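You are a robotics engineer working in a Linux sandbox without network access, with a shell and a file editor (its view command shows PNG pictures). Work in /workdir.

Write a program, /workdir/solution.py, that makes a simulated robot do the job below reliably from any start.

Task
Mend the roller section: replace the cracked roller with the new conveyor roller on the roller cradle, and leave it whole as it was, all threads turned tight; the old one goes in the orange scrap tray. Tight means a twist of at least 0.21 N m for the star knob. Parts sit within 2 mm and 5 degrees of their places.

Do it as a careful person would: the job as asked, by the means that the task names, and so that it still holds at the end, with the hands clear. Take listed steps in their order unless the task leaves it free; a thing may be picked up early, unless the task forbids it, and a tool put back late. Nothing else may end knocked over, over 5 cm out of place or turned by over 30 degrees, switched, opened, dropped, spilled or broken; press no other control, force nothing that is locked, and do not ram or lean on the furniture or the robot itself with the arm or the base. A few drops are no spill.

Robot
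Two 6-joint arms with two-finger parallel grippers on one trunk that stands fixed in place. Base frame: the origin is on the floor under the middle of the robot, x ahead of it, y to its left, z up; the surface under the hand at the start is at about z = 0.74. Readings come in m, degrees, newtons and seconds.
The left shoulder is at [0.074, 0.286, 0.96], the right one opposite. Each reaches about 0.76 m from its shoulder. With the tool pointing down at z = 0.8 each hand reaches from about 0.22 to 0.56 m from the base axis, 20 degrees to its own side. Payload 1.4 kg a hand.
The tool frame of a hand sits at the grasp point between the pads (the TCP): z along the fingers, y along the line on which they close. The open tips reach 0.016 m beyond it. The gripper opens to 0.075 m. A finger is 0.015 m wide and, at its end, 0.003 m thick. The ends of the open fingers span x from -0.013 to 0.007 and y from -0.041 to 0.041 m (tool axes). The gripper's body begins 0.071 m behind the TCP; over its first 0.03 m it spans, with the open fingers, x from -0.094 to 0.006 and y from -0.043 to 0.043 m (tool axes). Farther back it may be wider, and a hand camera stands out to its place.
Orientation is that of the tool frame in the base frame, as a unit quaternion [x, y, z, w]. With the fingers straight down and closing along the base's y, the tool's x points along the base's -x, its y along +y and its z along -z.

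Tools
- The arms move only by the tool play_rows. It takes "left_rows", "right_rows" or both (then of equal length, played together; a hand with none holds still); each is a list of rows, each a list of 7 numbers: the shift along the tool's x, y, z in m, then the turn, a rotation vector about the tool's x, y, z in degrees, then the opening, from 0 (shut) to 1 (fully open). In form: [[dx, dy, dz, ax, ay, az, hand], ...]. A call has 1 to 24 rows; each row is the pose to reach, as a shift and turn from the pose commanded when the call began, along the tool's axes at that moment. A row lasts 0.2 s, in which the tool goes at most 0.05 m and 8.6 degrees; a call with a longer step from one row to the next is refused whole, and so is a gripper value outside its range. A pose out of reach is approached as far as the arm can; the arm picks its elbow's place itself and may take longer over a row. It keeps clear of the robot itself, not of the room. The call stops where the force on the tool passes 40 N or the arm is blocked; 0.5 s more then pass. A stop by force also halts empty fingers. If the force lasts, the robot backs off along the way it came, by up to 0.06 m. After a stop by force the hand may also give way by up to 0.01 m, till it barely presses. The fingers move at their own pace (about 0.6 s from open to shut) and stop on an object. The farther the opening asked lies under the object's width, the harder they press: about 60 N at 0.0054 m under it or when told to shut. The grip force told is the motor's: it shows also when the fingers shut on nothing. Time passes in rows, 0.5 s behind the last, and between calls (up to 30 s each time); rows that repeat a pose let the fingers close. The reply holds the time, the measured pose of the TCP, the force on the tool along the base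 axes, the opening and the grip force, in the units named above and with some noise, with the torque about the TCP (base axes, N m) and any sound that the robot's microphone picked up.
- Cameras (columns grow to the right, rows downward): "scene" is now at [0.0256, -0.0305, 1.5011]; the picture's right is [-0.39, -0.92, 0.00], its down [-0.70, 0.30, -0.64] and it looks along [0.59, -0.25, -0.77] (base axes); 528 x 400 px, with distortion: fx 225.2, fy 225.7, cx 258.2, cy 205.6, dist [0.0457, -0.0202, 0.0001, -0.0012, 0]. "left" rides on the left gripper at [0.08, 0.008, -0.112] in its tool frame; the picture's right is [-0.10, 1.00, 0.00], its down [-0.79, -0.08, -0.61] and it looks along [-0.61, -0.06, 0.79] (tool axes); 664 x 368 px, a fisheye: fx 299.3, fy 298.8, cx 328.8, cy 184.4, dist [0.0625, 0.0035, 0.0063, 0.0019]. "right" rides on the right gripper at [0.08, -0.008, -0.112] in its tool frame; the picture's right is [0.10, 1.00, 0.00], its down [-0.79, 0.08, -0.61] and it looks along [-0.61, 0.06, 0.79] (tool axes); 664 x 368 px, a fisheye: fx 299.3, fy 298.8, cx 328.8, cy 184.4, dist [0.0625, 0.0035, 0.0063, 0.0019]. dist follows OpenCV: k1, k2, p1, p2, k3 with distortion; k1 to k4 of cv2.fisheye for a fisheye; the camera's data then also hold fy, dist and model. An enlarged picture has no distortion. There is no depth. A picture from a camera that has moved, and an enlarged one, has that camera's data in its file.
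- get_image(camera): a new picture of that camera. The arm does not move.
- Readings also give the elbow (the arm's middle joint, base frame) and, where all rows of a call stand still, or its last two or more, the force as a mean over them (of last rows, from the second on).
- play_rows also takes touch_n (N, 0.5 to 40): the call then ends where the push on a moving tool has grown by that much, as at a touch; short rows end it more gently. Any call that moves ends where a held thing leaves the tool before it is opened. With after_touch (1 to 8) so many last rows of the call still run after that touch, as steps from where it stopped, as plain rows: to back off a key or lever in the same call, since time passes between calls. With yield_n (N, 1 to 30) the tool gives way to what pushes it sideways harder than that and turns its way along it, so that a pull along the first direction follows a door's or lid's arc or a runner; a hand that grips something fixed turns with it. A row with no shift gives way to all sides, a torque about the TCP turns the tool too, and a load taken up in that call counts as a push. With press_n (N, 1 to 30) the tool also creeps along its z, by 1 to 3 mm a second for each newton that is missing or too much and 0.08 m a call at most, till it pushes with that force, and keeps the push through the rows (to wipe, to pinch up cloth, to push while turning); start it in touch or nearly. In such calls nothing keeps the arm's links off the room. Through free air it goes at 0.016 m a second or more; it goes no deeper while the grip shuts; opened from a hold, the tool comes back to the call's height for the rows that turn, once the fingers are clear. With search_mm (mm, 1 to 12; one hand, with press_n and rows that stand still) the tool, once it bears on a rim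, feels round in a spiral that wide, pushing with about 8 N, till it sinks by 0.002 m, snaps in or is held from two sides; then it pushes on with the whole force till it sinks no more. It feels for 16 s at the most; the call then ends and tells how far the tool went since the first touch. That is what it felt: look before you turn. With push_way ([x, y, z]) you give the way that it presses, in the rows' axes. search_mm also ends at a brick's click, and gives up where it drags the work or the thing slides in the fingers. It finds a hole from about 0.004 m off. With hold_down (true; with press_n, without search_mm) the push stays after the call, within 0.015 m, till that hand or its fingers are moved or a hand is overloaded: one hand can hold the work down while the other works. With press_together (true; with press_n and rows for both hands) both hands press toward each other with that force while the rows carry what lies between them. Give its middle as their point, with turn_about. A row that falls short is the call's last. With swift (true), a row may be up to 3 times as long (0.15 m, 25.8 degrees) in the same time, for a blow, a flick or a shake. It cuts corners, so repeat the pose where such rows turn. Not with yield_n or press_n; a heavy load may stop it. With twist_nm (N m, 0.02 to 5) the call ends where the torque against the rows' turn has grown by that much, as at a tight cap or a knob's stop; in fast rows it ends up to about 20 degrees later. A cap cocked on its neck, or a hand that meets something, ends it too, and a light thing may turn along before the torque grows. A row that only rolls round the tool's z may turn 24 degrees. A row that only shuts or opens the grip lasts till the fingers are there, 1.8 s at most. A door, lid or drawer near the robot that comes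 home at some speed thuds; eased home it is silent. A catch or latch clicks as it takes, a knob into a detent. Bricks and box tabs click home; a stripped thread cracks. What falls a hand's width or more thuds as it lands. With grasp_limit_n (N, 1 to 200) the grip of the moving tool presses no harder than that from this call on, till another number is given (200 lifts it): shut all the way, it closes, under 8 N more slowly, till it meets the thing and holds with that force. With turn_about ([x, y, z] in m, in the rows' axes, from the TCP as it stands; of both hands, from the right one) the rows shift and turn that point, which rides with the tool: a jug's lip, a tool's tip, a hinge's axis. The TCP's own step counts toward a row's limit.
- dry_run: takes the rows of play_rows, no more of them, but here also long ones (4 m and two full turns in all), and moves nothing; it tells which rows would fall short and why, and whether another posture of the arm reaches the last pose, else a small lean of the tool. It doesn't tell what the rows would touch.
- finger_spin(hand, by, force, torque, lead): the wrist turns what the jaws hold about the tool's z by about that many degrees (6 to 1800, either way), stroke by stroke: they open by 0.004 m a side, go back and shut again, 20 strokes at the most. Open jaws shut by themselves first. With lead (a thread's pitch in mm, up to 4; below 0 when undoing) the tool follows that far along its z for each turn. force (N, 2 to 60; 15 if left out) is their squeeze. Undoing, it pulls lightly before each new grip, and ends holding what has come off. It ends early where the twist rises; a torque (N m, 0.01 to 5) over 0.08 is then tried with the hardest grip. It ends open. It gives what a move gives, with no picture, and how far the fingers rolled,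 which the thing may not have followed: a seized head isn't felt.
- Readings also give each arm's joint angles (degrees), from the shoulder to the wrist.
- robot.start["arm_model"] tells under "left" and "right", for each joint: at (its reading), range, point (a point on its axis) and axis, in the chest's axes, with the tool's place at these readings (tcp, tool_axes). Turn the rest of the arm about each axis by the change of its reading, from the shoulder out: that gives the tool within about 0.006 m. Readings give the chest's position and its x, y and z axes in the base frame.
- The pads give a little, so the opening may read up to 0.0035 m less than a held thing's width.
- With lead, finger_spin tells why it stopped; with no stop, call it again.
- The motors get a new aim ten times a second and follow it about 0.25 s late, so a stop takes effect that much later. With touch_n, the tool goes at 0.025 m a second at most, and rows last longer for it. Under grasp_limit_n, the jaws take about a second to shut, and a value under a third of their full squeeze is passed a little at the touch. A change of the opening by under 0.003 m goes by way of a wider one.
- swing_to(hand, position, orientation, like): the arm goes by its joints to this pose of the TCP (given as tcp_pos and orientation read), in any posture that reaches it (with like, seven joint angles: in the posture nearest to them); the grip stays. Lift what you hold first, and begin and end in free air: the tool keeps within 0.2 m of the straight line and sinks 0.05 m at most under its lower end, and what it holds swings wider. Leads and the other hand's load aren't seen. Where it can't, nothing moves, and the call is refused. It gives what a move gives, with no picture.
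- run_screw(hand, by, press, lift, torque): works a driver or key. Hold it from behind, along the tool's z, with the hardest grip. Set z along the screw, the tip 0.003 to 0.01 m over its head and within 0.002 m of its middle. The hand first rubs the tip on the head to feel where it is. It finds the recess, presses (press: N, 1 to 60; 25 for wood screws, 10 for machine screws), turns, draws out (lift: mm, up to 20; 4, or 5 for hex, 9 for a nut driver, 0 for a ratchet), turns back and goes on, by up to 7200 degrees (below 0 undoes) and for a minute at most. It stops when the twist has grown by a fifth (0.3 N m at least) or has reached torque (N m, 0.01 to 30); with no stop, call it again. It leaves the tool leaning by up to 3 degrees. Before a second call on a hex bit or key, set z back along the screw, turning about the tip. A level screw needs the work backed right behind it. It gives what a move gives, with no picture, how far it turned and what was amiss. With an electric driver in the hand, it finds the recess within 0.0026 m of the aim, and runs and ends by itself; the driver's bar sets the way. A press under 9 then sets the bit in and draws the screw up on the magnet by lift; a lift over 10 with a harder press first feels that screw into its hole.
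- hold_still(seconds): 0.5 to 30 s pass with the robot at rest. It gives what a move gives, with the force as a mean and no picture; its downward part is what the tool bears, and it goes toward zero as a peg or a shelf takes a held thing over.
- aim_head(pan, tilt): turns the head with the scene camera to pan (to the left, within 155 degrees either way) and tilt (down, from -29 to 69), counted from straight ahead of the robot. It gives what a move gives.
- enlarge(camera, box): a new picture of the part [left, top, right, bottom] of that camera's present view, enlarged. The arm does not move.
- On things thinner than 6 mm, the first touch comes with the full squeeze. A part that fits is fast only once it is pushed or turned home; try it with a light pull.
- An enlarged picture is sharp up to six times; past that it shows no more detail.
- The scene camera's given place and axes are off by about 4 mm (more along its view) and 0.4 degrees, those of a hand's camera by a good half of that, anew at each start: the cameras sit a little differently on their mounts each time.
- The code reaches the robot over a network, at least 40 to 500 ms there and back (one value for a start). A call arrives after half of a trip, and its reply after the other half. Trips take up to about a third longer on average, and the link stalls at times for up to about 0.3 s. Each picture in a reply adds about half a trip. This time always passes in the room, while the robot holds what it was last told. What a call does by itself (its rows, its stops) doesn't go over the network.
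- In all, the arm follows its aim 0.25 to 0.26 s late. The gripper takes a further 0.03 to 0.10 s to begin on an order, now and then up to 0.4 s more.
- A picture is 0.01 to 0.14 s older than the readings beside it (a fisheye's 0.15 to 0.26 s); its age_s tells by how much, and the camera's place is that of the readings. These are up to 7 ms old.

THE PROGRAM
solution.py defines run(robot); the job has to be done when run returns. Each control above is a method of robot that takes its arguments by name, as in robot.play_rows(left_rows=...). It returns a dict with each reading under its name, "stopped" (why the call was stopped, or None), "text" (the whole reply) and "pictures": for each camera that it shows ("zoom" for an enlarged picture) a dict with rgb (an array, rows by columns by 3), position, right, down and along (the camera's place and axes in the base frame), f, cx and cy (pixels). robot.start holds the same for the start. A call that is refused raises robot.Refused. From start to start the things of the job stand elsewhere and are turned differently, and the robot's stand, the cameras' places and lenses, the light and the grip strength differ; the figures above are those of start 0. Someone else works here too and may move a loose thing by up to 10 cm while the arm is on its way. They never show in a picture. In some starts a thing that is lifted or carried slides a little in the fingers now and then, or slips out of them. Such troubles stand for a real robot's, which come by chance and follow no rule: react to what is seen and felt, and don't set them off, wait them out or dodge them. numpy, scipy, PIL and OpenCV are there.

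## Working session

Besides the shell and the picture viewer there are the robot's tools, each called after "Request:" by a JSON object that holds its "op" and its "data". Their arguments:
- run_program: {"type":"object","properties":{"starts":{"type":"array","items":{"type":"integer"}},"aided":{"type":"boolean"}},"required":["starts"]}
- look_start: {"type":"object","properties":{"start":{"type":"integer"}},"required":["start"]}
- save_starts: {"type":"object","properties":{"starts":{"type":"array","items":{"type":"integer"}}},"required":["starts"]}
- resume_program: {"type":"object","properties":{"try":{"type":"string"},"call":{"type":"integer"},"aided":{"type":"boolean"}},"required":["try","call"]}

Start 0 reads:
t: 0.0
left_tcp_pos: [0.2678, 0.0541, 0.9924]
left_orientation: [0.001, 1.0, 0.001, 0.002]
left_ft_force: [0.9, -0.4, 0.9]
left_moment: [0.0, -0.01, -0.02]
left_opening: 0.0751
left_grip_force: 0.0
left_joint angles: [44.4, 17.7, 0.0, 81.2, 81.0, 90.2, 44.3]
left_elbow: [0.1312, 0.2288, 1.2099]
right_tcp_pos: [0.307, -0.2487, 0.992]
right_orientation: [0.001, 1.0, 0.003, 0.002]
right_ft_force: [-0.2, -0.3, -0.9]
right_moment: [-0.03, -0.04, -0.01]
right_opening: 0.0751
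right_grip_force: 0.0
right_joint angles: [9.8, 4.8, 0.0, 96.8, 78.1, 89.7, 9.9]
right_elbow: [0.1007, -0.2927, 1.2214]
chest position: [0.0, 0.0001, 0.96]
chest axes: [[1.0, 0.0, 0.0], [0.0, 1.0, 0.0], [0.0, 0.0, 1.0]]
head pan, tilt: [-23.1, 50.0]
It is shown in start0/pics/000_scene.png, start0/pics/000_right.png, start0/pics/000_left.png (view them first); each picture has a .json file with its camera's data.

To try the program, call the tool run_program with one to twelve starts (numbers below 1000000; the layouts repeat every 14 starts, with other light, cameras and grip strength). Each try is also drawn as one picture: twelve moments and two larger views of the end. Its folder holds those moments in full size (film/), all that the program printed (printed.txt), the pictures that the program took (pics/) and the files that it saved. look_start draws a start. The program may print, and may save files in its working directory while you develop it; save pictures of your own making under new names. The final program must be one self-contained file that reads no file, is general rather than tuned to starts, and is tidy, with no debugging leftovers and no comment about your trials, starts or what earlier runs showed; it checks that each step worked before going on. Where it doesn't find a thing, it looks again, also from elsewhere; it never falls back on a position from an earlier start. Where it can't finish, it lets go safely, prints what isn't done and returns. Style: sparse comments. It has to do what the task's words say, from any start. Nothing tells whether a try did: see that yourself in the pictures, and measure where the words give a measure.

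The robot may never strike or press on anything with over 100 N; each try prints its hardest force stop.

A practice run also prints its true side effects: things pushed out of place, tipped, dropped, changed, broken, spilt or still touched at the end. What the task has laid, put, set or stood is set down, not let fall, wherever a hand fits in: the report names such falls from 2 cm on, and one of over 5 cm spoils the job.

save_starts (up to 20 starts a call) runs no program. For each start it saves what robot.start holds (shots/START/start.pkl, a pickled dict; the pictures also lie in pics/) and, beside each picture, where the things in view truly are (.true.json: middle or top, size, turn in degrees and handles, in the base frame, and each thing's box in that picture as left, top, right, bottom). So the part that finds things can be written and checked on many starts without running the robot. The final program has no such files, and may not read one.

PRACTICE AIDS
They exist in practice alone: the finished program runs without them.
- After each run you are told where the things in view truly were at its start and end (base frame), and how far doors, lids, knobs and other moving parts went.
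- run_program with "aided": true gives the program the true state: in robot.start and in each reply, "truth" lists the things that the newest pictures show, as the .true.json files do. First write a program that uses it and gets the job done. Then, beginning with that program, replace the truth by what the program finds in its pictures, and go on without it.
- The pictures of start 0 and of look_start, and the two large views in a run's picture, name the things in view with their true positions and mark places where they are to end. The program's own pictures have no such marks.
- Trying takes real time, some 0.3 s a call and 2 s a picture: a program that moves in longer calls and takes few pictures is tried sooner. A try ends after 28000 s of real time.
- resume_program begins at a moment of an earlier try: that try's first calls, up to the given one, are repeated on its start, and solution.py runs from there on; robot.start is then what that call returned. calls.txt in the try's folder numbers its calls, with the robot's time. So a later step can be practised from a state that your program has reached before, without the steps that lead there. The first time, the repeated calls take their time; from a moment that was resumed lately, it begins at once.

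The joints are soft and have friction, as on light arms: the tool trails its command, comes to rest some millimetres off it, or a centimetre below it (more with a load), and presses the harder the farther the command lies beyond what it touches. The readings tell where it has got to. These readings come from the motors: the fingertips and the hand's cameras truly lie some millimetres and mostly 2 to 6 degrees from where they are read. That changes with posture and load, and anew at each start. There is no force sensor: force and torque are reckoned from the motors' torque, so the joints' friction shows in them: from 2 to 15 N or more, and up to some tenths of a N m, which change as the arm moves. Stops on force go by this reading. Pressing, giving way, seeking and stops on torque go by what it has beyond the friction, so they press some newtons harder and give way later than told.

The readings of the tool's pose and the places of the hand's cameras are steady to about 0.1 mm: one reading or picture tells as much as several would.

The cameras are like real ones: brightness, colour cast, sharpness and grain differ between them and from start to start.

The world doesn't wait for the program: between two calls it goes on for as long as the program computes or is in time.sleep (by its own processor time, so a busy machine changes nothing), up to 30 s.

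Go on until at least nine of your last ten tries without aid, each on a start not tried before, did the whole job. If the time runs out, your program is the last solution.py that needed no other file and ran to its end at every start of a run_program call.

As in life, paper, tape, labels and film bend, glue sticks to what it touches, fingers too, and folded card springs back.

```bash
cd /workdir; ls -laR . | head -60; cat start0/pics/*.json; nproc; free -g; python3 -c "import cv2, numpy, scipy; print(cv2.__version__, numpy.__version__, scipy.__version__)"
```

```text
.:
total 16
drwxr-xr-x  4 agent agent 4096 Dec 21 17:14 .
drwxr-xr-x 22 root  root  4096 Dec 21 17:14 ..
drwxr-xr-x  2 agent agent 4096 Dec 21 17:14 pics
drwxr-xr-x  3 agent agent 4096 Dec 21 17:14 start0

./pics:
total 8
drwxr-xr-x 2 agent agent 4096 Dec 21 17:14 .
drwxr-xr-x 4 agent agent 4096 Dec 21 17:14 ..

./start0:
total 12
drwxr-xr-x 3 agent agent 4096 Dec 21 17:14 .
drwxr-xr-x 4 agent agent 4096 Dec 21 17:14 ..
drwxr-xr-x 2 agent agent 4096 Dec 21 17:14 pics

./start0/pics:
total 916
drwxr-xr-x 2 agent agent   4096 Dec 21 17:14 .
drwxr-xr-x 3 agent agent   4096 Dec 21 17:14 ..
-rw-r--r-- 1 agent agent    274 Jan  1  1970 000_left.json
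-rw-r--r-- 1 agent agent 293444 Jan  1  1970 000_left.png
-rw-r--r-- 1 agent agent    273 Jan  1  1970 000_right.json
-rw-r--r-- 1 agent agent 321573 Jan  1  1970 000_right.png
-rw-r--r-- 1 agent agent    274 Jan  1  1970 000_scene.json
-rw-r--r-- 1 agent agent 296746 Jan  1  1970 000_scene.png
{"position": [0.1875, 0.0624, 1.1034], "right": [0.1012, 0.9948, 0.0026], "down": [0.7844, -0.0814, 0.6149], "along": [0.6119, -0.0602, -0.7886], "f": 299.3, "cx": 328.8, "cy": 184.4, "fy": 298.8, "dist": [0.0625, 0.0035, 0.0063, 0.0019], "model": "fisheye", "age_s": 0.211}{"position": [0.2266, -0.2579, 1.1039], "right": [-0.095, 0.9954, 0.0068], "down": [0.7842, 0.0706, 0.6164], "along": [0.6131, 0.0639, -0.7875], "f": 299.3, "cx": 328.8, "cy": 184.4, "fy": 298.8, "dist": [0.0625, 0.0035, 0.0063, 0.0019], "model": "fisheye", "age_s": 0.177}{"position": [0.0256, -0.0305, 1.5011], "right": [-0.3917, -0.9201, 0.0], "down": [-0.7048, 0.3, -0.6429], "along": [0.5915, -0.2518, -0.766], "f": 225.2, "cx": 258.2, "cy": 205.6, "fy": 225.7, "dist": [0.0457, -0.0202, 0.0001, -0.0012, 0], "model": "radial", "age_s": 0.05}2
               total        used        free      shared  buff/cache   available
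Mem:               3           0           3           0           0           3
Swap:              0           0           0
4.12.0 2.3.5 1.16.1
```

View /workdir/start0/pics/000_scene.png

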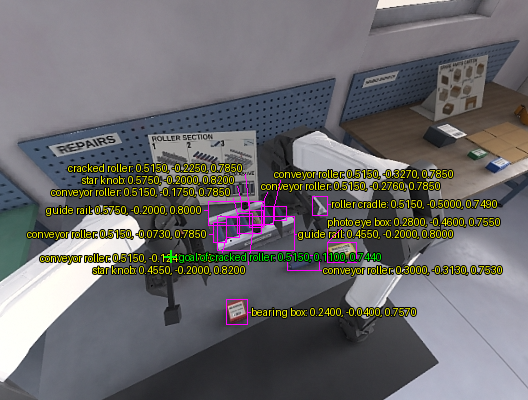

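View /workdir/start0/pics/000_right.png

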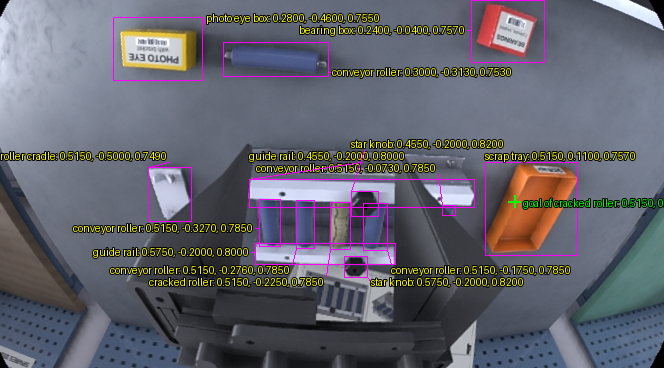

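View /workdir/start0/pics/000_left.png

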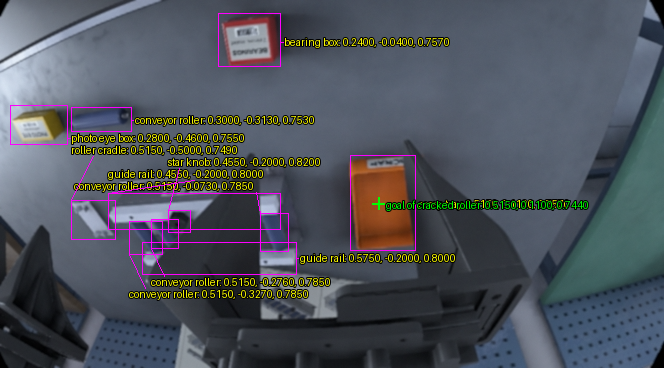

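Request:
{"op": "save_starts", "data": {"starts": [0,1,2,3,4,5,6,7,8,9,10,11,12,13]}}

```text
shots/0: start.pkl, pics/000_scene.true.json, pics/000_right.true.json, pics/000_left.true.json
shots/1: start.pkl, pics/000_scene.true.json, pics/000_right.true.json, pics/000_left.true.json
shots/2: start.pkl, pics/000_scene.true.json, pics/000_right.true.json, pics/000_left.true.json
shots/3: start.pkl, pics/000_scene.true.json, pics/000_right.true.json, pics/000_left.true.json
shots/4: start.pkl, pics/000_scene.true.json, pics/000_right.true.json, pics/000_left.true.json
shots/5: start.pkl, pics/000_scene.true.json, pics/000_right.true.json, pics/000_left.true.json
shots/6: start.pkl, pics/000_scene.true.json, pics/000_right.true.json, pics/000_left.true.json
shots/7: start.pkl, pics/000_scene.true.json, pics/000_right.true.json, pics/000_left.true.json
shots/8: start.pkl, pics/000_scene.true.json, pics/000_right.true.json, pics/000_left.true.json
shots/9: start.pkl, pics/000_scene.true.json, pics/000_right.true.json, pics/000_left.true.json
shots/10: start.pkl, pics/000_scene.true.json, pics/000_right.true.json, pics/000_left.true.json
shots/11: start.pkl, pics/000_scene.true.json, pics/000_right.true.json, pics/000_left.true.json
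shots/12: start.pkl, pics/000_scene.true.json, pics/000_right.true.json, pics/000_left.true.json
shots/13: start.pkl, pics/000_scene.true.json, pics/000_right.true.json, pics/000_left.true.json
```

Request:
{"op": "look_start", "data": {"start": 1}}

```text
t: 0.0
left_tcp_pos: [0.2692, 0.0472, 0.9925]
left_orientation: [0.001, 1.0, 0.0, 0.002]
left_ft_force: [0.0, -0.6, -0.2]
left_moment: [-0.02, 0.01, -0.05]
left_opening: 0.0751
left_grip_force: 0.1
left_joint angles: [45.0, 19.0, 0.0, 79.4, 81.4, 90.1, 44.9]
left_elbow: [0.1333, 0.2226, 1.211]
right_tcp_pos: [0.2269, -0.4976, 0.9908]
right_orientation: [0.001, 1.0, -0.006, 0.0]
right_ft_force: [0.0, -0.5, -0.2]
right_moment: [0.01, -0.01, 0.01]
right_opening: 0.075
right_grip_force: 0.1
right_joint angles: [-42.8, 3.2, 0.0, 98.8, 77.5, 90.6, -42.8]
right_elbow: [0.0837, -0.3242, 1.227]
chest position: [-0.0, -0.0002, 0.96]
chest axes: [[1.0, 0.0, 0.0], [0.0, 1.0, 0.0], [0.0, 0.0, 1.0]]
head pan, tilt: [-10.4, 57.2]
pictures: runs/002_start1/pics/000_scene.png, runs/002_start1/pics/000_right.png, runs/002_start1/pics/000_left.png
```

```bash
cd /workdir; ls shots/0 shots/0/pics; cat shots/0/pics/000_right.true.json; echo; python3 -c "
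import pickle
d=pickle.load(open('shots/0/start.pkl','rb'))
for k,v in d.items():
    if k=='pictures':
        for c,p in v.items(): print(c,{a:(b if a!='rgb' else b.shape) for a,b in p.items()})
    else: print(k,repr(v))
"
```

```text
shots/0:
pics
start.pkl

shots/0/pics:
000_left.json
000_left.png
000_left.true.json
000_right.json
000_right.png
000_right.true.json
000_scene.json
000_scene.png
000_scene.true.json
{"time_s": 0.0, "things": [{"name": "conveyor roller", "centre": [0.515, -0.073, 0.785], "size": [0.025, 0.121, 0.025], "yaw": -90.0, "tilt": 0, "foot_top_z": [0.772, 0.797], "box": [442, 205, 455, 215]}, {"name": "conveyor roller", "centre": [0.515, -0.124, 0.785], "size": [0.025, 0.121, 0.025], "yaw": -90.0, "tilt": 0, "foot_top_z": [0.772, 0.797]}, {"name": "conveyor roller", "centre": [0.515, -0.175, 0.785], "size": [0.025, 0.121, 0.025], "yaw": -90.0, "tilt": 0, "foot_top_z": [0.772, 0.797], "box": [363, 203, 387, 250]}, {"name": "conveyor roller", "centre": [0.3, -0.313, 0.753], "size": [0.025, 0.121, 0.025], "yaw": 175.0, "tilt": 163, "foot_top_z": [0.737, 0.768], "box": [223, 42, 328, 76]}, {"name": "conveyor roller", "centre": [0.515, -0.276, 0.785], "size": [0.025, 0.121, 0.025], "yaw": -90.0, "tilt": 0, "foot_top_z": [0.772, 0.797], "box": [296, 200, 314, 248]}, {"name": "conveyor roller", "centre": [0.515, -0.327, 0.785], "size": [0.025, 0.121, 0.025], "yaw": -90.0, "tilt": 0, "foot_top_z": [0.772, 0.797], "box": [259, 199, 280, 246]}, {"name": "guide rail", "centre": [0.455, -0.2, 0.8], "size": [0.3, 0.018, 0.02], "yaw": -90.0, "tilt": 0, "foot_top_z": [0.79, 0.81], "box": [249, 179, 474, 207]}, {"name": "guide rail", "centre": [0.575, -0.2, 0.8], "size": [0.3, 0.018, 0.02], "yaw": -90.0, "tilt": 0, "foot_top_z": [0.79, 0.81], "box": [255, 243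, 395, 264]}, {"name": "star knob", "centre": [0.455, -0.2, 0.82], "size": [0.032, 0.032, 0.02], "yaw": -90.0, "tilt": 0, "foot_top_z": [0.81, 0.83], "box": [351, 191, 378, 216]}, {"name": "star knob", "centre": [0.575, -0.2, 0.82], "size": [0.032, 0.032, 0.02], "yaw": -90.0, "tilt": 0, "foot_top_z": [0.81, 0.83], "box": [344, 256, 367, 277]}, {"name": "cracked roller", "centre": [0.515, -0.225, 0.785], "size": [0.025, 0.121, 0.025], "yaw": -90.0, "tilt": 0, "foot_top_z": [0.772, 0.797], "box": [330, 202, 350, 249]}, {"name": "orange scrap tray", "top": [0.515, 0.11, 0.744], "size": [0.1, 0.16], "yaw": -90.0}, {"name": "bearing box", "centre": [0.24, -0.04, 0.757], "size": [0.052, 0.05, 0.034], "yaw": -95.0, "tilt": 0, "foot_top_z": [0.74, 0.774], "box": [471, 0, 544, 62]}, {"name": "photo eye box", "centre": [0.28, -0.46, 0.755], "size": [0.09, 0.044, 0.03], "yaw": -98.0, "tilt": 0, "foot_top_z": [0.74, 0.77], "box": [113, 17, 202, 80]}, {"name": "scrap tray", "centre": [0.515, 0.11, 0.757], "size": [0.11, 0.17, 0.035], "yaw": -90.0, "tilt": 0, "foot_top_z": [0.74, 0.775], "box": [485, 162, 577, 255]}, {"name": "roller cradle", "centre": [0.515, -0.5, 0.749], "size": [0.06, 0.1, 0.018], "yaw": -90.0, "tilt": 0, "foot_top_z": [0.74, 0.758], "box": [148, 167, 191, 221]}]}
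stopped None
text 't: 0.0\nleft_tcp_pos: [0.2678, 0.0541, 0.9924]\nleft_orientation: [0.001, 1.0, 0.001, 0.002]\nleft_ft_force: [0.9, -0.4, 0.9]\nleft_moment: [0.0, -0.01, -0.02]\nleft_opening: 0.0751\nleft_grip_force: 0.0\nleft_joint angles: [44.4, 17.7, 0.0, 81.2, 81.0, 90.2, 44.3]\nleft_elbow: [0.1312, 0.2288, 1.2099]\nright_tcp_pos: [0.307, -0.2487, 0.992]\nright_orientation: [0.001, 1.0, 0.003, 0.002]\nright_ft_force: [-0.2, -0.3, -0.9]\nright_moment: [-0.03, -0.04, -0.01]\nright_opening: 0.0751\nright_grip_force: 0.0\nright_joint angles: [9.8, 4.8, 0.0, 96.8, 78.1, 89.7, 9.9]\nright_elbow: [0.1007, -0.2927, 1.2214]\nchest position: [0.0, 0.0001, 0.96]\nchest axes: [[1.0, 0.0, 0.0], [0.0, 1.0, 0.0], [0.0, 0.0, 1.0]]\nhead pan, tilt: [-23.1, 50.0]'
t 0.0
left_tcp_pos [0.2678, 0.0541, 0.9924]
left_orientation [0.001, 1.0, 0.001, 0.002]
left_ft_force [0.9, -0.4, 0.9]
left_moment [0.0, -0.01, -0.02]
left_opening 0.0751
left_grip_force 0.0
left_joint angles [44.4, 17.7, 0.0, 81.2, 81.0, 90.2, 44.3]
left_elbow [0.1312, 0.2288, 1.2099]
right_tcp_pos [0.307, -0.2487, 0.992]
right_orientation [0.001, 1.0, 0.003, 0.002]
right_ft_force [-0.2, -0.3, -0.9]
right_moment [-0.03, -0.04, -0.01]
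right_opening 0.0751
right_grip_force 0.0
right_joint angles [9.8, 4.8, 0.0, 96.8, 78.1, 89.7, 9.9]
right_elbow [0.1007, -0.2927, 1.2214]
chest position [0.0, 0.0001, 0.96]
chest axes [[1.0, 0.0, 0.0], [0.0, 1.0, 0.0], [0.0, 0.0, 1.0]]
head pan, tilt [-23.1, 50.0]
scene {'position': array([ 0.0256, -0.0305,  1.5011]), 'right': array([-0.3917, -0.9201,  0.    ]), 'down': array([-0.7048,  0.3   , -0.6429]), 'along': array([ 0.5915, -0.2518, -0.766 ]), 'f': 225.2, 'cx': 258.2, 'cy': 205.6, 'fy': 225.7, 'dist': array([ 0.0457, -0.0202,  0.0001, -0.0012,  0.    ]), 'model': 'radial', 'age_s': 0.05, 'rgb': (400, 528, 3)}
right {'position': array([ 0.2266, -0.2579,  1.1039]), 'right': array([-0.095 ,  0.9954,  0.0068]), 'down': array([0.7842, 0.0706, 0.6164]), 'along': array([ 0.6131,  0.0639, -0.7875]), 'f': 299.3, 'cx': 328.8, 'cy': 184.4, 'fy': 298.8, 'dist': array([0.0625, 0.0035, 0.0063, 0.0019]), 'model': 'fisheye', 'age_s': 0.177, 'rgb': (368, 664, 3)}
left {'position': array([0.1875, 0.0624, 1.1034]), 'right': array([0.1012, 0.9948, 0.0026]), 'down': array([ 0.7844, -0.0814,  0.6149]), 'along': array([ 0.6119, -0.0602, -0.7886]), 'f': 299.3, 'cx': 328.8, 'cy': 184.4, 'fy': 298.8, 'dist': array([0.0625, 0.0035, 0.0063, 0.0019]), 'model': 'fisheye', 'age_s': 0.211, 'rgb': (368, 664, 3)}
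arm_model {'left': {'at': [44.42, 17.74, 0.0, 81.16, 81.01, 90.19, 44.29], 'range': [[-148.0, 173.0], [-88.0, 118.0], [0.0, 0.0], [2.0, 175.0], [-88.0, 88.0], [2.0, 178.0], [-118.0, 118.0]], 'point': [[0.06, 0.3, -0.0409], [0.0743, 0.286, 0.0], [0.0743, 0.286, 0.0], [0.1317, 0.2297, 0.2514], [0.3112, 0.0538, 0.2728], [0.3395, 0.0261, 0.1989], [0.3114, 0.0537, 0.1635]], 'axis': [[0.0, 0.0, -1.0], [0.6999, 0.7142, 0.0], [0.0, 0.0, 0.0], [0.6999, 0.7142, 0.0], [0.6999, 0.7142, 0.0], [0.7142, -0.6999, 0.0016], [-0.0034, -0.0012, 1.0]], 'slides': [False, False, False, False, False, False, False], 'tcp': [0.2679, 0.054, 0.0324], 'tool_axes': [[-1.0, 0.0023, -0.0034], [0.0023, 1.0, 0.0012], [0.0034, 0.0012, -1.0]]}, 'right': {'at': [9.81, 4.8, 0.0, 96.83, 78.08, 89.68, 9.87], 'range': [[-148.0, 173.0], [-88.0, 118.0], [0.0, 0.0], [2.0, 175.0], [-88.0, 88.0], [2.0, 178.0], [-118.0, 118.0]], 'point': [[0.06, -0.3, -0.0409], [0.0797, -0.2966, 0.0], [0.0797, -0.2966, 0.0], [0.1015, -0.2928, 0.2631], [0.3498, -0.2499, 0.2725], [0.3891, -0.2431, 0.1987], [0.3504, -0.2496, 0.1632]], 'axis': [[0.0, 0.0, 1.0], [-0.1704, 0.9854, 0.0], [0.0, 0.0, 0.0], [-0.1704, 0.9854, 0.0], [-0.1704, 0.9854, 0.0], [-0.9854, -0.1704, -0.0052], [0.0041, 0.0063, -1.0]], 'slides': [False, False, False, False, False, False, False], 'tcp': [0.3069, -0.2487, 0.032], 'tool_axes': [[-1.0, 0.0011, -0.0041], [0.001, 1.0, 0.0063], [0.0041, 0.0063, -1.0]]}}
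```

```bash
cd /workdir; python3 -c "
import json,glob
for s in range(14):
    seen={}
    for c in ['scene','left','right']:
        d=json.load(open(f'shots/{s}/pics/000_{c}.true.json'))
        L=d if isinstance(d,list) else d.get('things',d)
        for t in L:
            key=(t['name'],tuple(t.get('middle',t.get('top'))))
            seen[key]=t
    print('==',s)
    for k,t in sorted(seen.items()): print('  ',{a:b for a,b in t.items() if a not in('box',)})
" | head -150
```

```text
Traceback (most recent call last):
  File "<string>", line 9, in <module>
    key=(t['name'],tuple(t.get('middle',t.get('top'))))
                   ~~~~~^^^^^^^^^^^^^^^^^^^^^^^^^^^^^^
TypeError: 'NoneType' object is not iterable
```

```bash
cd /workdir; cat > truth.py <<'E'
import json
def things(s):
    seen={}
    for c in ['scene','left','right']:
        d=json.load(open(f'shots/{s}/pics/000_{c}.true.json'))
        for t in d['things']:
            key=(t['name'],tuple(t.get('centre',t.get('top'))))
            seen[key]=t
    return [t for k,t in sorted(seen.items())]
E
python3 -c "
from truth import *
import pickle
for s in range(14):
    d=pickle.load(open(f'shots/{s}/start.pkl','rb'))
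    print('==',s,d['left_tcp_pos'],d['right_tcp_pos'],d['head pan, tilt'],d['chest position'])
    for t in things(s): print('  ',t['name'],t.get('centre',t.get('top')),t['size'],t['yaw'],t.get('tilt'),t.get('foot_top_z'))
"
```

```text
== 0 [0.2678, 0.0541, 0.9924] [0.307, -0.2487, 0.992] [-23.1, 50.0] [0.0, 0.0001, 0.96]
   bearing box [0.24, -0.04, 0.757] [0.052, 0.05, 0.034] -95.0 0 [0.74, 0.774]
   conveyor roller [0.3, -0.313, 0.753] [0.025, 0.121, 0.025] 175.0 163 [0.737, 0.768]
   conveyor roller [0.515, -0.327, 0.785] [0.025, 0.121, 0.025] -90.0 0 [0.772, 0.797]
   conveyor roller [0.515, -0.276, 0.785] [0.025, 0.121, 0.025] -90.0 0 [0.772, 0.797]
   conveyor roller [0.515, -0.175, 0.785] [0.025, 0.121, 0.025] -90.0 0 [0.772, 0.797]
   conveyor roller [0.515, -0.124, 0.785] [0.025, 0.121, 0.025] -90.0 0 [0.772, 0.797]
   conveyor roller [0.515, -0.073, 0.785] [0.025, 0.121, 0.025] -90.0 0 [0.772, 0.797]
   cracked roller [0.515, -0.225, 0.785] [0.025, 0.121, 0.025] -90.0 0 [0.772, 0.797]
   guide rail [0.455, -0.2, 0.8] [0.3, 0.018, 0.02] -90.0 0 [0.79, 0.81]
   guide rail [0.575, -0.2, 0.8] [0.3, 0.018, 0.02] -90.0 0 [0.79, 0.81]
   orange scrap tray [0.515, 0.11, 0.744] [0.1, 0.16] -90.0 None None
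   photo eye box [0.28, -0.46, 0.755] [0.09, 0.044, 0.03] -98.0 0 [0.74, 0.77]
   roller cradle [0.515, -0.5, 0.749] [0.06, 0.1, 0.018] -90.0 0 [0.74, 0.758]
   scrap tray [0.515, 0.11, 0.757] [0.11, 0.17, 0.035] -90.0 0 [0.74, 0.775]
   star knob [0.455, -0.2, 0.82] [0.032, 0.032, 0.02] -90.0 0 [0.81, 0.83]
   star knob [0.575, -0.2, 0.82] [0.032, 0.032, 0.02] -90.0 0 [0.81, 0.83]
== 1 [0.2692, 0.0472, 0.9925] [0.2269, -0.4976, 0.9908] [-10.4, 57.2] [-0.0, -0.0002, 0.96]
   bearing box [0.24, 0.01, 0.757] [0.052, 0.05, 0.034] -95.0 0 [0.74, 0.774]
   conveyor roller [0.515, -0.277, 0.785] [0.025, 0.121, 0.025] -90.0 0 [0.772, 0.797]
   conveyor roller [0.515, -0.226, 0.785] [0.025, 0.121, 0.025] -90.0 0 [0.772, 0.797]
   conveyor roller [0.515, -0.125, 0.785] [0.025, 0.121, 0.025] -90.0 0 [0.772, 0.797]
   conveyor roller [0.515, -0.074, 0.785] [0.025, 0.121, 0.025] -90.0 0 [0.772, 0.797]
   conveyor roller [0.515, -0.023, 0.785] [0.025, 0.121, 0.025] -90.0 0 [0.772, 0.797]
   conveyor roller [0.662, -0.376, 0.752] [0.025, 0.121, 0.025] -171.0 0 [0.74, 0.765]
   cracked roller [0.515, -0.175, 0.785] [0.025, 0.121, 0.025] -90.0 0 [0.772, 0.797]
   guide rail [0.455, -0.15, 0.8] [0.3, 0.018, 0.02] -90.0 0 [0.79, 0.81]
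   guide rail [0.575, -0.15, 0.8] [0.3, 0.018, 0.02] -90.0 0 [0.79, 0.81]
   orange scrap tray [0.515, 0.16, 0.744] [0.1, 0.16] -90.0 None None
   photo eye box [0.28, -0.41, 0.755] [0.09, 0.044, 0.03] -98.0 0 [0.74, 0.77]
   roller cradle [0.515, -0.45, 0.749] [0.06, 0.1, 0.018] -90.0 0 [0.74, 0.758]
   scrap tray [0.515, 0.16, 0.757] [0.11, 0.17, 0.035] -90.0 0 [0.74, 0.775]
   star knob [0.455, -0.15, 0.82] [0.032, 0.032, 0.02] -90.0 0 [0.81, 0.83]
   star knob [0.575, -0.15, 0.82] [0.032, 0.032, 0.02] -90.0 0 [0.81, 0.83]
== 2 [0.253, 0.1065, 1.0241] [0.2883, -0.1683, 0.9919] [-13.1, 58.4] [0.0001, -0.0001, 0.9602]
   bearing box [0.24, 0.06, 0.757] [0.052, 0.05, 0.034] -95.0 0 [0.74, 0.774]
   conveyor roller [0.382, -0.305, 0.752] [0.025, 0.121, 0.025] 167.0 0 [0.74, 0.765]
   conveyor roller [0.515, -0.227, 0.785] [0.025, 0.121, 0.025] -90.0 0 [0.772, 0.797]
   conveyor roller [0.515, -0.176, 0.785] [0.025, 0.121, 0.025] -90.0 0 [0.772, 0.797]
   conveyor roller [0.515, -0.075, 0.785] [0.025, 0.121, 0.025] -90.0 0 [0.772, 0.797]
   conveyor roller [0.515, -0.024, 0.785] [0.025, 0.121, 0.025] -90.0 0 [0.772, 0.797]
   conveyor roller [0.515, 0.027, 0.785] [0.025, 0.121, 0.025] -90.0 0 [0.772, 0.797]
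   cracked roller [0.515, -0.125, 0.785] [0.025, 0.121, 0.025] -90.0 0 [0.772, 0.797]
   guide rail [0.455, -0.1, 0.8] [0.3, 0.018, 0.02] -90.0 0 [0.79, 0.81]
   guide rail [0.575, -0.1, 0.8] [0.3, 0.018, 0.02] -90.0 0 [0.79, 0.81]
   orange scrap tray [0.515, 0.21, 0.744] [0.1, 0.16] -90.0 None None
   photo eye box [0.28, -0.36, 0.755] [0.09, 0.044, 0.03] -98.0 0 [0.74, 0.77]
   roller cradle [0.515, -0.4, 0.749] [0.06, 0.1, 0.018] -90.0 0 [0.74, 0.758]
   scrap tray [0.515, 0.21, 0.757] [0.11, 0.17, 0.035] -90.0 0 [0.74, 0.775]
   star knob [0.455, -0.1, 0.82] [0.032, 0.032, 0.02] -90.0 0 [0.81, 0.83]
   star knob [0.575, -0.1, 0.82] [0.032, 0.032, 0.02] -90.0 0 [0.81, 0.83]
== 3 [0.2677, 0.056, 0.9926] [0.2974, -0.259, 0.992] [-5.2, 55.9] [0.0002, -0.0, 0.96]
   bearing box [0.24, -0.04, 0.757] [0.052, 0.05, 0.034] -95.0 0 [0.74, 0.774]
   conveyor roller [0.515, -0.327, 0.785] [0.025, 0.121, 0.025] -90.0 0 [0.772, 0.797]
   conveyor roller [0.515, -0.276, 0.785] [0.025, 0.121, 0.025] -90.0 0 [0.772, 0.797]
   conveyor roller [0.515, -0.175, 0.785] [0.025, 0.121, 0.025] -90.0 0 [0.772, 0.797]
   conveyor roller [0.515, -0.124, 0.785] [0.025, 0.121, 0.025] -90.0 0 [0.772, 0.797]
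   conveyor roller [0.515, -0.073, 0.785] [0.025, 0.121, 0.025] -90.0 0 [0.772, 0.797]
   conveyor roller [0.522, -0.602, 0.752] [0.025, 0.121, 0.025] -45.0 0 [0.74, 0.765]
   cracked roller [0.515, -0.225, 0.785] [0.025, 0.121, 0.025] -90.0 0 [0.772, 0.797]
   guide rail [0.455, -0.2, 0.8] [0.3, 0.018, 0.02] -90.0 0 [0.79, 0.81]
   guide rail [0.575, -0.2, 0.8] [0.3, 0.018, 0.02] -90.0 0 [0.79, 0.81]
   orange scrap tray [0.515, 0.11, 0.744] [0.1, 0.16] -90.0 None None
   photo eye box [0.28, -0.46, 0.755] [0.09, 0.044, 0.03] -98.0 0 [0.74, 0.77]
   roller cradle [0.515, -0.5, 0.749] [0.06, 0.1, 0.018] -90.0 0 [0.74, 0.758]
   scrap tray [0.515, 0.11, 0.757] [0.11, 0.17, 0.035] -90.0 0 [0.74, 0.775]
   star knob [0.455, -0.2, 0.82] [0.032, 0.032, 0.02] -90.0 0 [0.81, 0.83]
   star knob [0.575, -0.2, 0.82] [0.032, 0.032, 0.02] -90.0 0 [0.81, 0.83]
== 4 [0.2689, 0.0568, 0.9906] [0.3261, -0.3124, 1.0124] [-9.7, 56.1] [-0.0003, 0.0001, 0.9599]
   bearing box [0.24, -0.04, 0.757] [0.052, 0.05, 0.034] -95.0 0 [0.74, 0.774]
   conveyor roller [0.515, -0.327, 0.785] [0.025, 0.121, 0.025] -90.0 0 [0.772, 0.797]
   conveyor roller [0.515, -0.276, 0.785] [0.025, 0.121, 0.025] -90.0 0 [0.772, 0.797]
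   conveyor roller [0.515, -0.175, 0.785] [0.025, 0.121, 0.025] -90.0 0 [0.772, 0.797]
   conveyor roller [0.515, -0.124, 0.785] [0.025, 0.121, 0.025] -90.0 0 [0.772, 0.797]
   conveyor roller [0.515, -0.073, 0.785] [0.025, 0.121, 0.025] -90.0 0 [0.772, 0.797]
   conveyor roller [0.64, -0.361, 0.752] [0.025, 0.121, 0.025] -179.0 0 [0.74, 0.765]
   cracked roller [0.515, -0.225, 0.785] [0.025, 0.121, 0.025] -90.0 0 [0.772, 0.797]
   guide rail [0.455, -0.2, 0.8] [0.3, 0.018, 0.02] -90.0 0 [0.79, 0.81]
   guide rail [0.575, -0.2, 0.8] [0.3, 0.018, 0.02] -90.0 0 [0.79, 0.81]
   orange scrap tray [0.515, 0.11, 0.744] [0.1, 0.16] -90.0 None None
   photo eye box [0.28, -0.46, 0.755] [0.09, 0.044, 0.03] -98.0 0 [0.74, 0.77]
   roller cradle [0.515, -0.5, 0.749] [0.06, 0.1, 0.018] -90.0 0 [0.74, 0.758]
   scrap tray [0.515, 0.11, 0.757] [0.11, 0.17, 0.035] -90.0 0 [0.74, 0.775]
   star knob [0.455, -0.2, 0.82] [0.032, 0.032, 0.02] -90.0 0 [0.81, 0.83]
   star knob [0.575, -0.2, 0.82] [0.032, 0.032, 0.02] -90.0 0 [0.81, 0.83]
== 5 [0.2613, 0.0799, 0.992] [0.2922, -0.1612, 0.9921] [4.1, 60.7] [0.0001, 0.0001, 0.9599]
   bearing box [0.24, 0.06, 0.757] [0.052, 0.05, 0.034] -95.0 0 [0.74, 0.774]
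   conveyor roller [0.328, -0.141, 0.752] [0.025, 0.121, 0.025] 19.0 0 [0.74, 0.765]
   conveyor roller [0.515, -0.227, 0.785] [0.025, 0.121, 0.025] -90.0 0 [0.772, 0.797]
   conveyor roller [0.515, -0.176, 0.785] [0.025, 0.121, 0.025] -90.0 0 [0.772, 0.797]
   conveyor roller [0.515, -0.075, 0.785] [0.025, 0.121, 0.025] -90.0 0 [0.772, 0.797]
   conveyor roller [0.515, -0.024, 0.785] [0.025, 0.121, 0.025] -90.0 0 [0.772, 0.797]
   conveyor roller [0.515, 0.027, 0.785] [0.025, 0.121, 0.025] -90.0 0 [0.772, 0.797]
   cracked roller [0.515, -0.125, 0.785] [0.025, 0.121, 0.025] -90.0 0 [0.772, 0.797]
   guide rail [0.455, -0.1, 0.8] [0.3, 0.018, 0.02] -90.0 0 [0.79, 0.81]
   guide rail [0.575, -0.1, 0.8] [0.3, 0.018, 0.02] -90.0 0 [0.79, 0.81]
   orange scrap tray [0.515, 0.21, 0.744] [0.1, 0.16] -90.0 None None
   photo eye box [0.28, -0.36, 0.755] [0.09, 0.044, 0.03] -98.0 0 [0.74, 0.77]
   roller cradle [0.515, -0.4, 0.749] [0.06, 0.1, 0.018] -90.0 0 [0.74, 0.758]
   scrap tray [0.515, 0.21, 0.757] [0.11, 0.17, 0.035] -90.0 0 [0.74, 0.775]
   star knob [0.455, -0.1, 0.82] [0.032, 0.032, 0.02] -90.0 0 [0.81, 0.83]
   star knob [0.575, -0.1, 0.82] [0.032, 0.032, 0.02] -90.0 0 [0.81, 0.83]
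== 6 [0.272, 0.0309, 0.9927] [0.3114, -0.2435, 1.0308] [-7.6, 55.5] [-0.0, -0.0, 0.96]
   bearing box [0.24, 0.01, 0.757] [0.052, 0.05, 0.034] -95.0 0 [0.74, 0.774]
   conveyor roller [0.515, -0.277, 0.785] [0.025, 0.121, 0.025] -90.0 0 [0.772, 0.797]
   conveyor roller [0.515, -0.226, 0.785] [0.025, 0.121, 0.025] -90.0 0 [0.772, 0.797]
   conveyor roller [0.515, -0.125, 0.785] [0.025, 0.121, 0.025] -90.0 0 [0.772, 0.797]
   conveyor roller [0.515, -0.074, 0.785] [0.025, 0.121, 0.025] -90.0 0 [0.772, 0.797]
   conveyor roller [0.515, -0.023, 0.785] [0.025, 0.121, 0.025] -90.0 0 [0.772, 0.797]
   conveyor roller [0.611, -0.451, 0.752] [0.025, 0.121, 0.025] 170.0 0 [0.74, 0.765]
   cracked roller [0.515, -0.175, 0.785] [0.025, 0.121, 0.025] -90.0 0 [0.772, 0.797]
   guide rail [0.455, -0.15, 0.8] [0.3, 0.018, 0.02] -90.0 0 [0.79, 0.81]
   guide rail [0.575, -0.15, 0.8] [0.3, 0.018, 0.02] -90.0 0 [0.79, 0.81]
   orange scrap tray [0.515, 0.16, 0.744] [0.1, 0.16] -90.0 None None
   photo eye box [0.28, -0.41, 0.755] [0.09, 0.044, 0.03] -98.0 0 [0.74, 0.77]
   roller cradle [0.515, -0.45, 0.749] [0.06, 0.1, 0.018] -90.0 0 [0.74, 0.758]
   scrap tray [0.515, 0.16, 0.757] [0.11, 0.17, 0.035] -90.0 0 [0.74, 0.775]
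   star knob [0.455, -0.15, 0.82] [0.032, 0.032, 0.02] -90.0 0 [0.81, 0.83]
   star knob [0.575, -0.15, 0.82] [0.032, 0.032, 0.02] -90.0 0 [0.81, 0.83]
== 7 [0.3073, 0.1276, 0.9921] [0.3336, -0.2108, 0.9921] [5.1, 56.6] [-0.0, -0.0001, 0.96]
   bearing box [0.24, 0.06, 0.757] [0.052, 0.05, 0.034] -95.0 0 [0.74, 0.774]
   conveyor roller [0.515, -0.227, 0.785] [0.025, 0.121, 0.025] -90.0 0 [0.772, 0.797]
   conveyor roller [0.515, -0.176, 0.785] [0.025, 0.121, 0.025] -90.0 0 [0.772, 0.797]
   conveyor roller [0.515, -0.075, 0.785] [0.025, 0.121, 0.025] -90.0 0 [0.772, 0.797]
   conveyor roller [0.515, -0.024, 0.785] [0.025, 0.121, 0.025] -90.0 0 [0.772, 0.797]
   conveyor roller [0.515, 0.027, 0.785] [0.025, 0.121, 0.025] -90.0 0 [0.772, 0.797]
   conveyor roller [0.671, -0.376, 0.752] [0.025, 0.121, 0.025] 66.0 0 [0.74, 0.765]
   cracked roller [0.515, -0.125, 0.785] [0.025, 0.121, 0.025] -90.0 0 [0.772, 0.797]
   guide rail [0.455, -0.1, 0.8] [0.3, 0.018, 0.02] -90.0 0 [0.79, 0.81]
   guide rail [0.575, -0.1, 0.8] [0.3, 0.018, 0.02] -90.0 0 [0.79, 0.81]
   orange scrap tray [0.515, 0.21, 0.744] [0.1, 0.16] -90.0 None None
   photo eye box [0.28, -0.36, 0.755] [0.09, 0.044, 0.03] -98.0 0 [0.74, 0.77]
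   roller cradle [0.515, -0.4, 0.749] [0.06, 0.1, 0.018] -90.0 0 [0.74, 0.758]
   scrap tray [0.515, 0.21, 0.757] [0.11, 0.17, 0.035] -90.0 0 [0.74, 0.775]
   star knob [0.455, -0.1, 0.82] [0.032, 0.032, 0.02] -90.0 0 [0.81, 0.83]
   star knob [0.575, -0.1, 0.82] [0.032, 0.032, 0.02] -90.0 0 [0.81, 0.83]
== 8 [0.2705, 0.0318, 0.9944] [0.226, -0.4971, 0.9912] [-10.5, 57.1] [-0.0, 0.0, 0.96]
   bearing box [0.24, 0.01, 0.757] [0.052, 0.05, 0.034] -95.0 0 [0.74, 0.774]
   conveyor roller [0.35, -0.205, 0.752] [0.025, 0.121, 0.025] -157.0 0 [0.74, 0.765]
   conveyor roller [0.515, -0.277, 0.785] [0.025, 0.121, 0.025] -90.0 0 [0.772, 0.797]
   conveyor roller [0.515, -0.226, 0.785] [0.025, 0.121, 0.025] -90.0 0 [0.772, 0.797]
   conveyor roller [0.515, -0.125, 0.785] [0.025, 0.121, 0.025] -90.0 0 [0.772, 0.797]
   conveyor roller [0.515, -0.074, 0.785] [0.025, 0.121, 0.025] -90.0 0 [0.772, 0.797]
   conveyor roller [0.515, -0.023, 0.785] [0.025, 0.121, 0.025] -90.0 0 [0.772, 0.797]
   cracked roller [0.515, -0.175, 0.785] [0.025, 0.121, 0.025] -90.0 0 [0.772, 0.797]
   guide rail [0.455, -0.15, 0.8] [0.3, 0.018, 0.02] -90.0 0 [0.79, 0.81]
   guide rail [0.575, -0.15, 0.8] [0.3, 0.018, 0.02] -90.0 0 [0.79, 0.81]
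   orange scrap tray [0.515, 0.16, 0.744] [0.1, 0.16] -90.0 None None
   photo eye box [0.28, -0.41, 0.755] [0.09, 0.044, 0.03] -98.0 0 [0.74, 0.77]
   roller cradle [0.515, -0.45, 0.749] [0.06, 0.1, 0.018] -90.0 0 [0.74, 0.758]
   scrap tray [0.515, 0.16, 0.757] [0.11, 0.17, 0.035] -90.0 0 [0.74, 0.775]
   star knob [0.455, -0.15, 0.82] [0.032, 0.032, 0.02] -90.0 0 [0.81, 0.83]
   star knob [0.575, -0.15, 0.82] [0.032, 0.032, 0.02] -90.0 0 [0.81, 0.83]
== 9 [0.2569, 0.0899, 1.0238] [0.3006, -0.146, 0.9922] [0.7, 59.7] [0.0003, 0.0, 0.96]
   bearing box [0.24, 0.06, 0.757] [0.052, 0.05, 0.034] -95.0 0 [0.74, 0.774]
   conveyor roller [0.4, -0.311, 0.752] [0.025, 0.121, 0.025] 59.0 0 [0.74, 0.765]
   conveyor roller [0.515, -0.227, 0.785] [0.025, 0.121, 0.025] -90.0 0 [0.772, 0.797]
   conveyor roller [0.515, -0.176, 0.785] [0.025, 0.121, 0.025] -90.0 0 [0.772, 0.797]
   conveyor roller [0.515, -0.075, 0.785] [0.025, 0.121, 0.025] -90.0 0 [0.772, 0.797]
   conveyor roller [0.515, -0.024, 0.785] [0.025, 0.121, 0.025] -90.0 0 [0.772, 0.797]
   conveyor roller [0.515, 0.027, 0.785] [0.025, 0.121, 0.025] -90.0 0 [0.772, 0.797]
   cracked roller [0.515, -0.125, 0.785] [0.025, 0.121, 0.025] -90.0 0 [0.772, 0.797]
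   guide rail [0.455, -0.1, 0.8] [0.3, 0.018, 0.02] -90.0 0 [0.79, 0.81]
   guide rail [0.575, -0.1, 0.8] [0.3, 0.018, 0.02] -90.0 0 [0.79, 0.81]
   orange scrap tray [0.515, 0.21, 0.744] [0.1, 0.16] -90.0 None None
   photo eye box [0.28, -0.36, 0.755] [0.09, 0.044, 0.03] -98.0 0 [0.74, 0.77]
   roller cradle [0.515, -0.4, 0.749] [0.06, 0.1, 0.018] -90.0 0 [0.74, 0.758]
   scrap tray [0.515, 0.21, 0.757] [0.11, 0.17, 0.035] -90.0 0 [0.74, 0.775]
   star knob [0.455, -0.1, 0.82] [0.032, 0.032, 0.02] -90.0 0 [0.81, 0.83]
   star knob [0.575, -0.1, 0.82] [0.032, 0.032, 0.02] -90.0 0 [0.81, 0.83]
== 10 [0.2664, 0.0609, 0.9926] [0.305, -0.2495, 0.9919] [-17.5, 57.2] [0.0, -0.0001, 0.9601]
   bearing box [0.24, 0.01, 0.757] [0.052, 0.05, 0.034] -95.0 0 [0.74, 0.774]
   conveyor roller [0.503, -0.568, 0.752] [0.025, 0.121, 0.025] -56.0 45 [0.735, 0.77]
   conveyor roller [0.515, -0.277, 0.785] [0.025, 0.121, 0.025] -90.0 0 [0.772, 0.797]
   conveyor roller [0.515, -0.226, 0.785] [0.025, 0.121, 0.025] -90.0 0 [0.772, 0.797]
   conveyor roller [0.515, -0.125, 0.785] [0.025, 0.121, 0.025] -90.0 0 [0.772, 0.797]
   conveyor roller [0.515, -0.074, 0.785] [0.025, 0.121, 0.025] -90.0 0 [0.772, 0.797]
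   conveyor roller [0.515, -0.023, 0.785] [0.025, 0.121, 0.025] -90.0 0 [0.772, 0.797]
   cracked roller [0.515, -0.175, 0.785] [0.025, 0.121, 0.025] -90.0 0 [0.772, 0.797]
   guide rail [0.455, -0.15, 0.8] [0.3, 0.018, 0.02] -90.0 0 [0.79, 0.81]
   guide rail [0.575, -0.15, 0.8] [0.3, 0.018, 0.02] -90.0 0 [0.79, 0.81]
   orange scrap tray [0.515, 0.16, 0.744] [0.1, 0.16] -90.0 None None
   photo eye box [0.28, -0.41, 0.755] [0.09, 0.044, 0.03] -98.0 0 [0.74, 0.77]
   roller cradle [0.531, -0.48, 0.749] [0.06, 0.1, 0.018] -54.0 0 [0.74, 0.758]
   scrap tray [0.515, 0.16, 0.757] [0.11, 0.17, 0.035] -90.0 0 [0.74, 0.775]
   star knob [0.455, -0.15, 0.82] [0.032, 0.032, 0.02] -90.0 0 [0.81, 0.83]
   star knob [0.575, -0.15, 0.82] [0.032, 0.032, 0.02] -90.0 0 [0.81, 0.83]
== 11 [0.2707, 0.0359, 0.9926] [0.3117, -0.242, 0.9921] [-12.8, 55.8] [-0.0001, 0.0001, 0.9603]
   bearing box [0.24, 0.01, 0.757] [0.052, 0.05, 0.034] -95.0 0 [0.74, 0.774]
   conveyor roller [0.515, -0.277, 0.785] [0.025, 0.121, 0.025] -90.0 0 [0.772, 0.797]
   conveyor roller [0.515, -0.226, 0.785] [0.025, 0.121, 0.025] -90.0 0 [0.772, 0.797]
   conveyor roller [0.515, -0.125, 0.785] [0.025, 0.121, 0.025] -90.0 0 [0.772, 0.797]
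   conveyor roller [0.515, -0.074, 0.785] [0.025, 0.121, 0.025] -90.0 0 [0.772, 0.797]
   conveyor roller [0.515, -0.023, 0.785] [0.025, 0.121, 0.025] -90.0 0 [0.772, 0.797]
   conveyor roller [0.53, -0.529, 0.752] [0.025, 0.121, 0.025] -148.0 0 [0.74, 0.765]
   cracked roller [0.515, -0.175, 0.785] [0.025, 0.121, 0.025] -90.0 0 [0.772, 0.797]
   guide rail [0.455, -0.15, 0.8] [0.3, 0.018, 0.02] -90.0 0 [0.79, 0.81]
   guide rail [0.575, -0.15, 0.8] [0.3, 0.018, 0.02] -90.0 0 [0.79, 0.81]
   orange scrap tray [0.515, 0.16, 0.744] [0.1, 0.16] -90.0 None None
   photo eye box [0.28, -0.41, 0.755] [0.09, 0.044, 0.03] -98.0 0 [0.74, 0.77]
   roller cradle [0.515, -0.448, 0.749] [0.06, 0.1, 0.018] -90.0 0 [0.74, 0.758]
   scrap tray [0.515, 0.16, 0.757] [0.11, 0.17, 0.035] -90.0 0 [0.74, 0.775]
   star knob [0.455, -0.15, 0.82] [0.032, 0.032, 0.02] -90.0 0 [0.81, 0.83]
   star knob [0.575, -0.15, 0.82] [0.032, 0.032, 0.02] -90.0 0 [0.81, 0.83]
== 12 [0.2685, 0.0503, 1.0176] [0.3021, -0.2888, 0.9919] [-20.9, 56.7] [-0.0001, -0.0, 0.9599]
   bearing box [0.24, -0.04, 0.757] [0.052, 0.05, 0.034] -95.0 0 [0.74, 0.774]
   conveyor roller [0.39, -0.559, 0.752] [0.025, 0.121, 0.025] 135.0 0 [0.74, 0.765]
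   conveyor roller [0.515, -0.327, 0.785] [0.025, 0.121, 0.025] -90.0 0 [0.772, 0.797]
   conveyor roller [0.515, -0.276, 0.785] [0.025, 0.121, 0.025] -90.0 0 [0.772, 0.797]
   conveyor roller [0.515, -0.175, 0.785] [0.025, 0.121, 0.025] -90.0 0 [0.772, 0.797]
   conveyor roller [0.515, -0.124, 0.785] [0.025, 0.121, 0.025] -90.0 0 [0.772, 0.797]
   conveyor roller [0.515, -0.073, 0.785] [0.025, 0.121, 0.025] -90.0 0 [0.772, 0.797]
   cracked roller [0.515, -0.225, 0.785] [0.025, 0.121, 0.025] -90.0 0 [0.772, 0.797]
   guide rail [0.455, -0.2, 0.8] [0.3, 0.018, 0.02] -90.0 0 [0.79, 0.81]
   guide rail [0.575, -0.2, 0.8] [0.3, 0.018, 0.02] -90.0 0 [0.79, 0.81]
   orange scrap tray [0.515, 0.11, 0.744] [0.1, 0.16] -90.0 None None
   photo eye box [0.28, -0.46, 0.755] [0.09, 0.044, 0.03] -98.0 0 [0.74, 0.77]
   roller cradle [0.515, -0.5, 0.749] [0.06, 0.1, 0.018] -90.0 0 [0.74, 0.758]
   scrap tray [0.515, 0.11, 0.757] [0.11, 0.17, 0.035] -90.0 0 [0.74, 0.775]
   star knob [0.455, -0.2, 0.82] [0.032, 0.032, 0.02] -90.0 0 [0.81, 0.83]
   star knob [0.575, -0.2, 0.82] [0.032, 0.032, 0.02] -90.0 0 [0.81, 0.83]
== 13 [0.2553, 0.0978, 1.0174] [0.3258, -0.2214, 0.9917] [0.6, 55.6] [0.0001, -0.0003, 0.9601]
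   bearing box [0.24, 0.06, 0.757] [0.052, 0.05, 0.034] -95.0 0 [0.74, 0.774]
   conveyor roller [0.515, -0.227, 0.785] [0.025, 0.121, 0.025] -90.0 0 [0.772, 0.797]
   conveyor roller [0.515, -0.176, 0.785] [0.025, 0.121, 0.025] -90.0 0 [0.772, 0.797]
   conveyor roller [0.515, -0.075, 0.785] [0.025, 0.121, 0.025] -90.0 0 [0.772, 0.797]
   conveyor roller [0.515, -0.024, 0.785] [0.025, 0.121, 0.025] -90.0 0 [0.772, 0.797]
   conveyor roller [0.515, 0.027, 0.785] [0.025, 0.121, 0.025] -90.0 0 [0.772, 0.797]
   conveyor roller [0.55, -0.308, 0.752] [0.025, 0.121, 0.025] 110.0 0 [0.74, 0.765]
   cracked roller [0.515, -0.125, 0.785] [0.025, 0.121, 0.025] -90.0 0 [0.772, 0.797]
   guide rail [0.455, -0.1, 0.8] [0.3, 0.018, 0.02] -90.0 0 [0.79, 0.81]
   guide rail [0.575, -0.1, 0.8] [0.3, 0.018, 0.02] -90.0 0 [0.79, 0.81]
   orange scrap tray [0.515, 0.21, 0.744] [0.1, 0.16] -90.0 None None
   photo eye box [0.28, -0.36, 0.755] [0.09, 0.044, 0.03] -98.0 0 [0.74, 0.77]
   roller cradle [0.515, -0.4, 0.749] [0.06, 0.1, 0.018] -90.0 0 [0.74, 0.758]
   scrap tray [0.515, 0.21, 0.757] [0.11, 0.17, 0.035] -90.0 0 [0.74, 0.775]
   star knob [0.455, -0.1, 0.82] [0.032, 0.032, 0.02] -90.0 0 [0.81, 0.83]
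   star knob [0.575, -0.1, 0.82] [0.032, 0.032, 0.02] -90.0 0 [0.81, 0.83]
```

```bash
cd /workdir; python3 -c "
import cv2,numpy as np,pickle
ims=[]
for s in range(14):
    d=pickle.load(open(f'shots/{s}/start.pkl','rb'))
    ims.append(d['pictures']['scene']['rgb'][:,:,::-1]); print(ims[-1].shape,d['pictures']['left']['rgb'].shape, d['pictures']['scene']['f'],d['pictures']['right']['f'])
ims=[cv2.resize(i,(528,400)) for i in ims]
ims+= [ims[0]*0]*2
cv2.imwrite('pics/sc.png',np.vstack([np.hstack(ims[i*4:i*4+4]) for i in range(4)]))
"
```

```text
(400, 528, 3) (368, 664, 3) 225.2 299.3
(400, 528, 3) (368, 664, 3) 251.2 299.3
(400, 528, 3) (368, 664, 3) 236.9 299.3
(400, 528, 3) (368, 664, 3) 270.7 299.3
(400, 528, 3) (368, 664, 3) 277.1 299.3
(400, 528, 3) (368, 664, 3) 269.4 299.3
(400, 528, 3) (368, 664, 3) 260.7 299.3
(400, 528, 3) (368, 664, 3) 271.9 299.3
(400, 528, 3) (368, 664, 3) 214.9 299.3
(400, 528, 3) (368, 664, 3) 224.6 299.3
(400, 528, 3) (368, 664, 3) 218.0 299.3
(400, 528, 3) (368, 664, 3) 211.5 299.3
(400, 528, 3) (368, 664, 3) 273.0 299.3
(400, 528, 3) (368, 664, 3) 225.8 299.3
```

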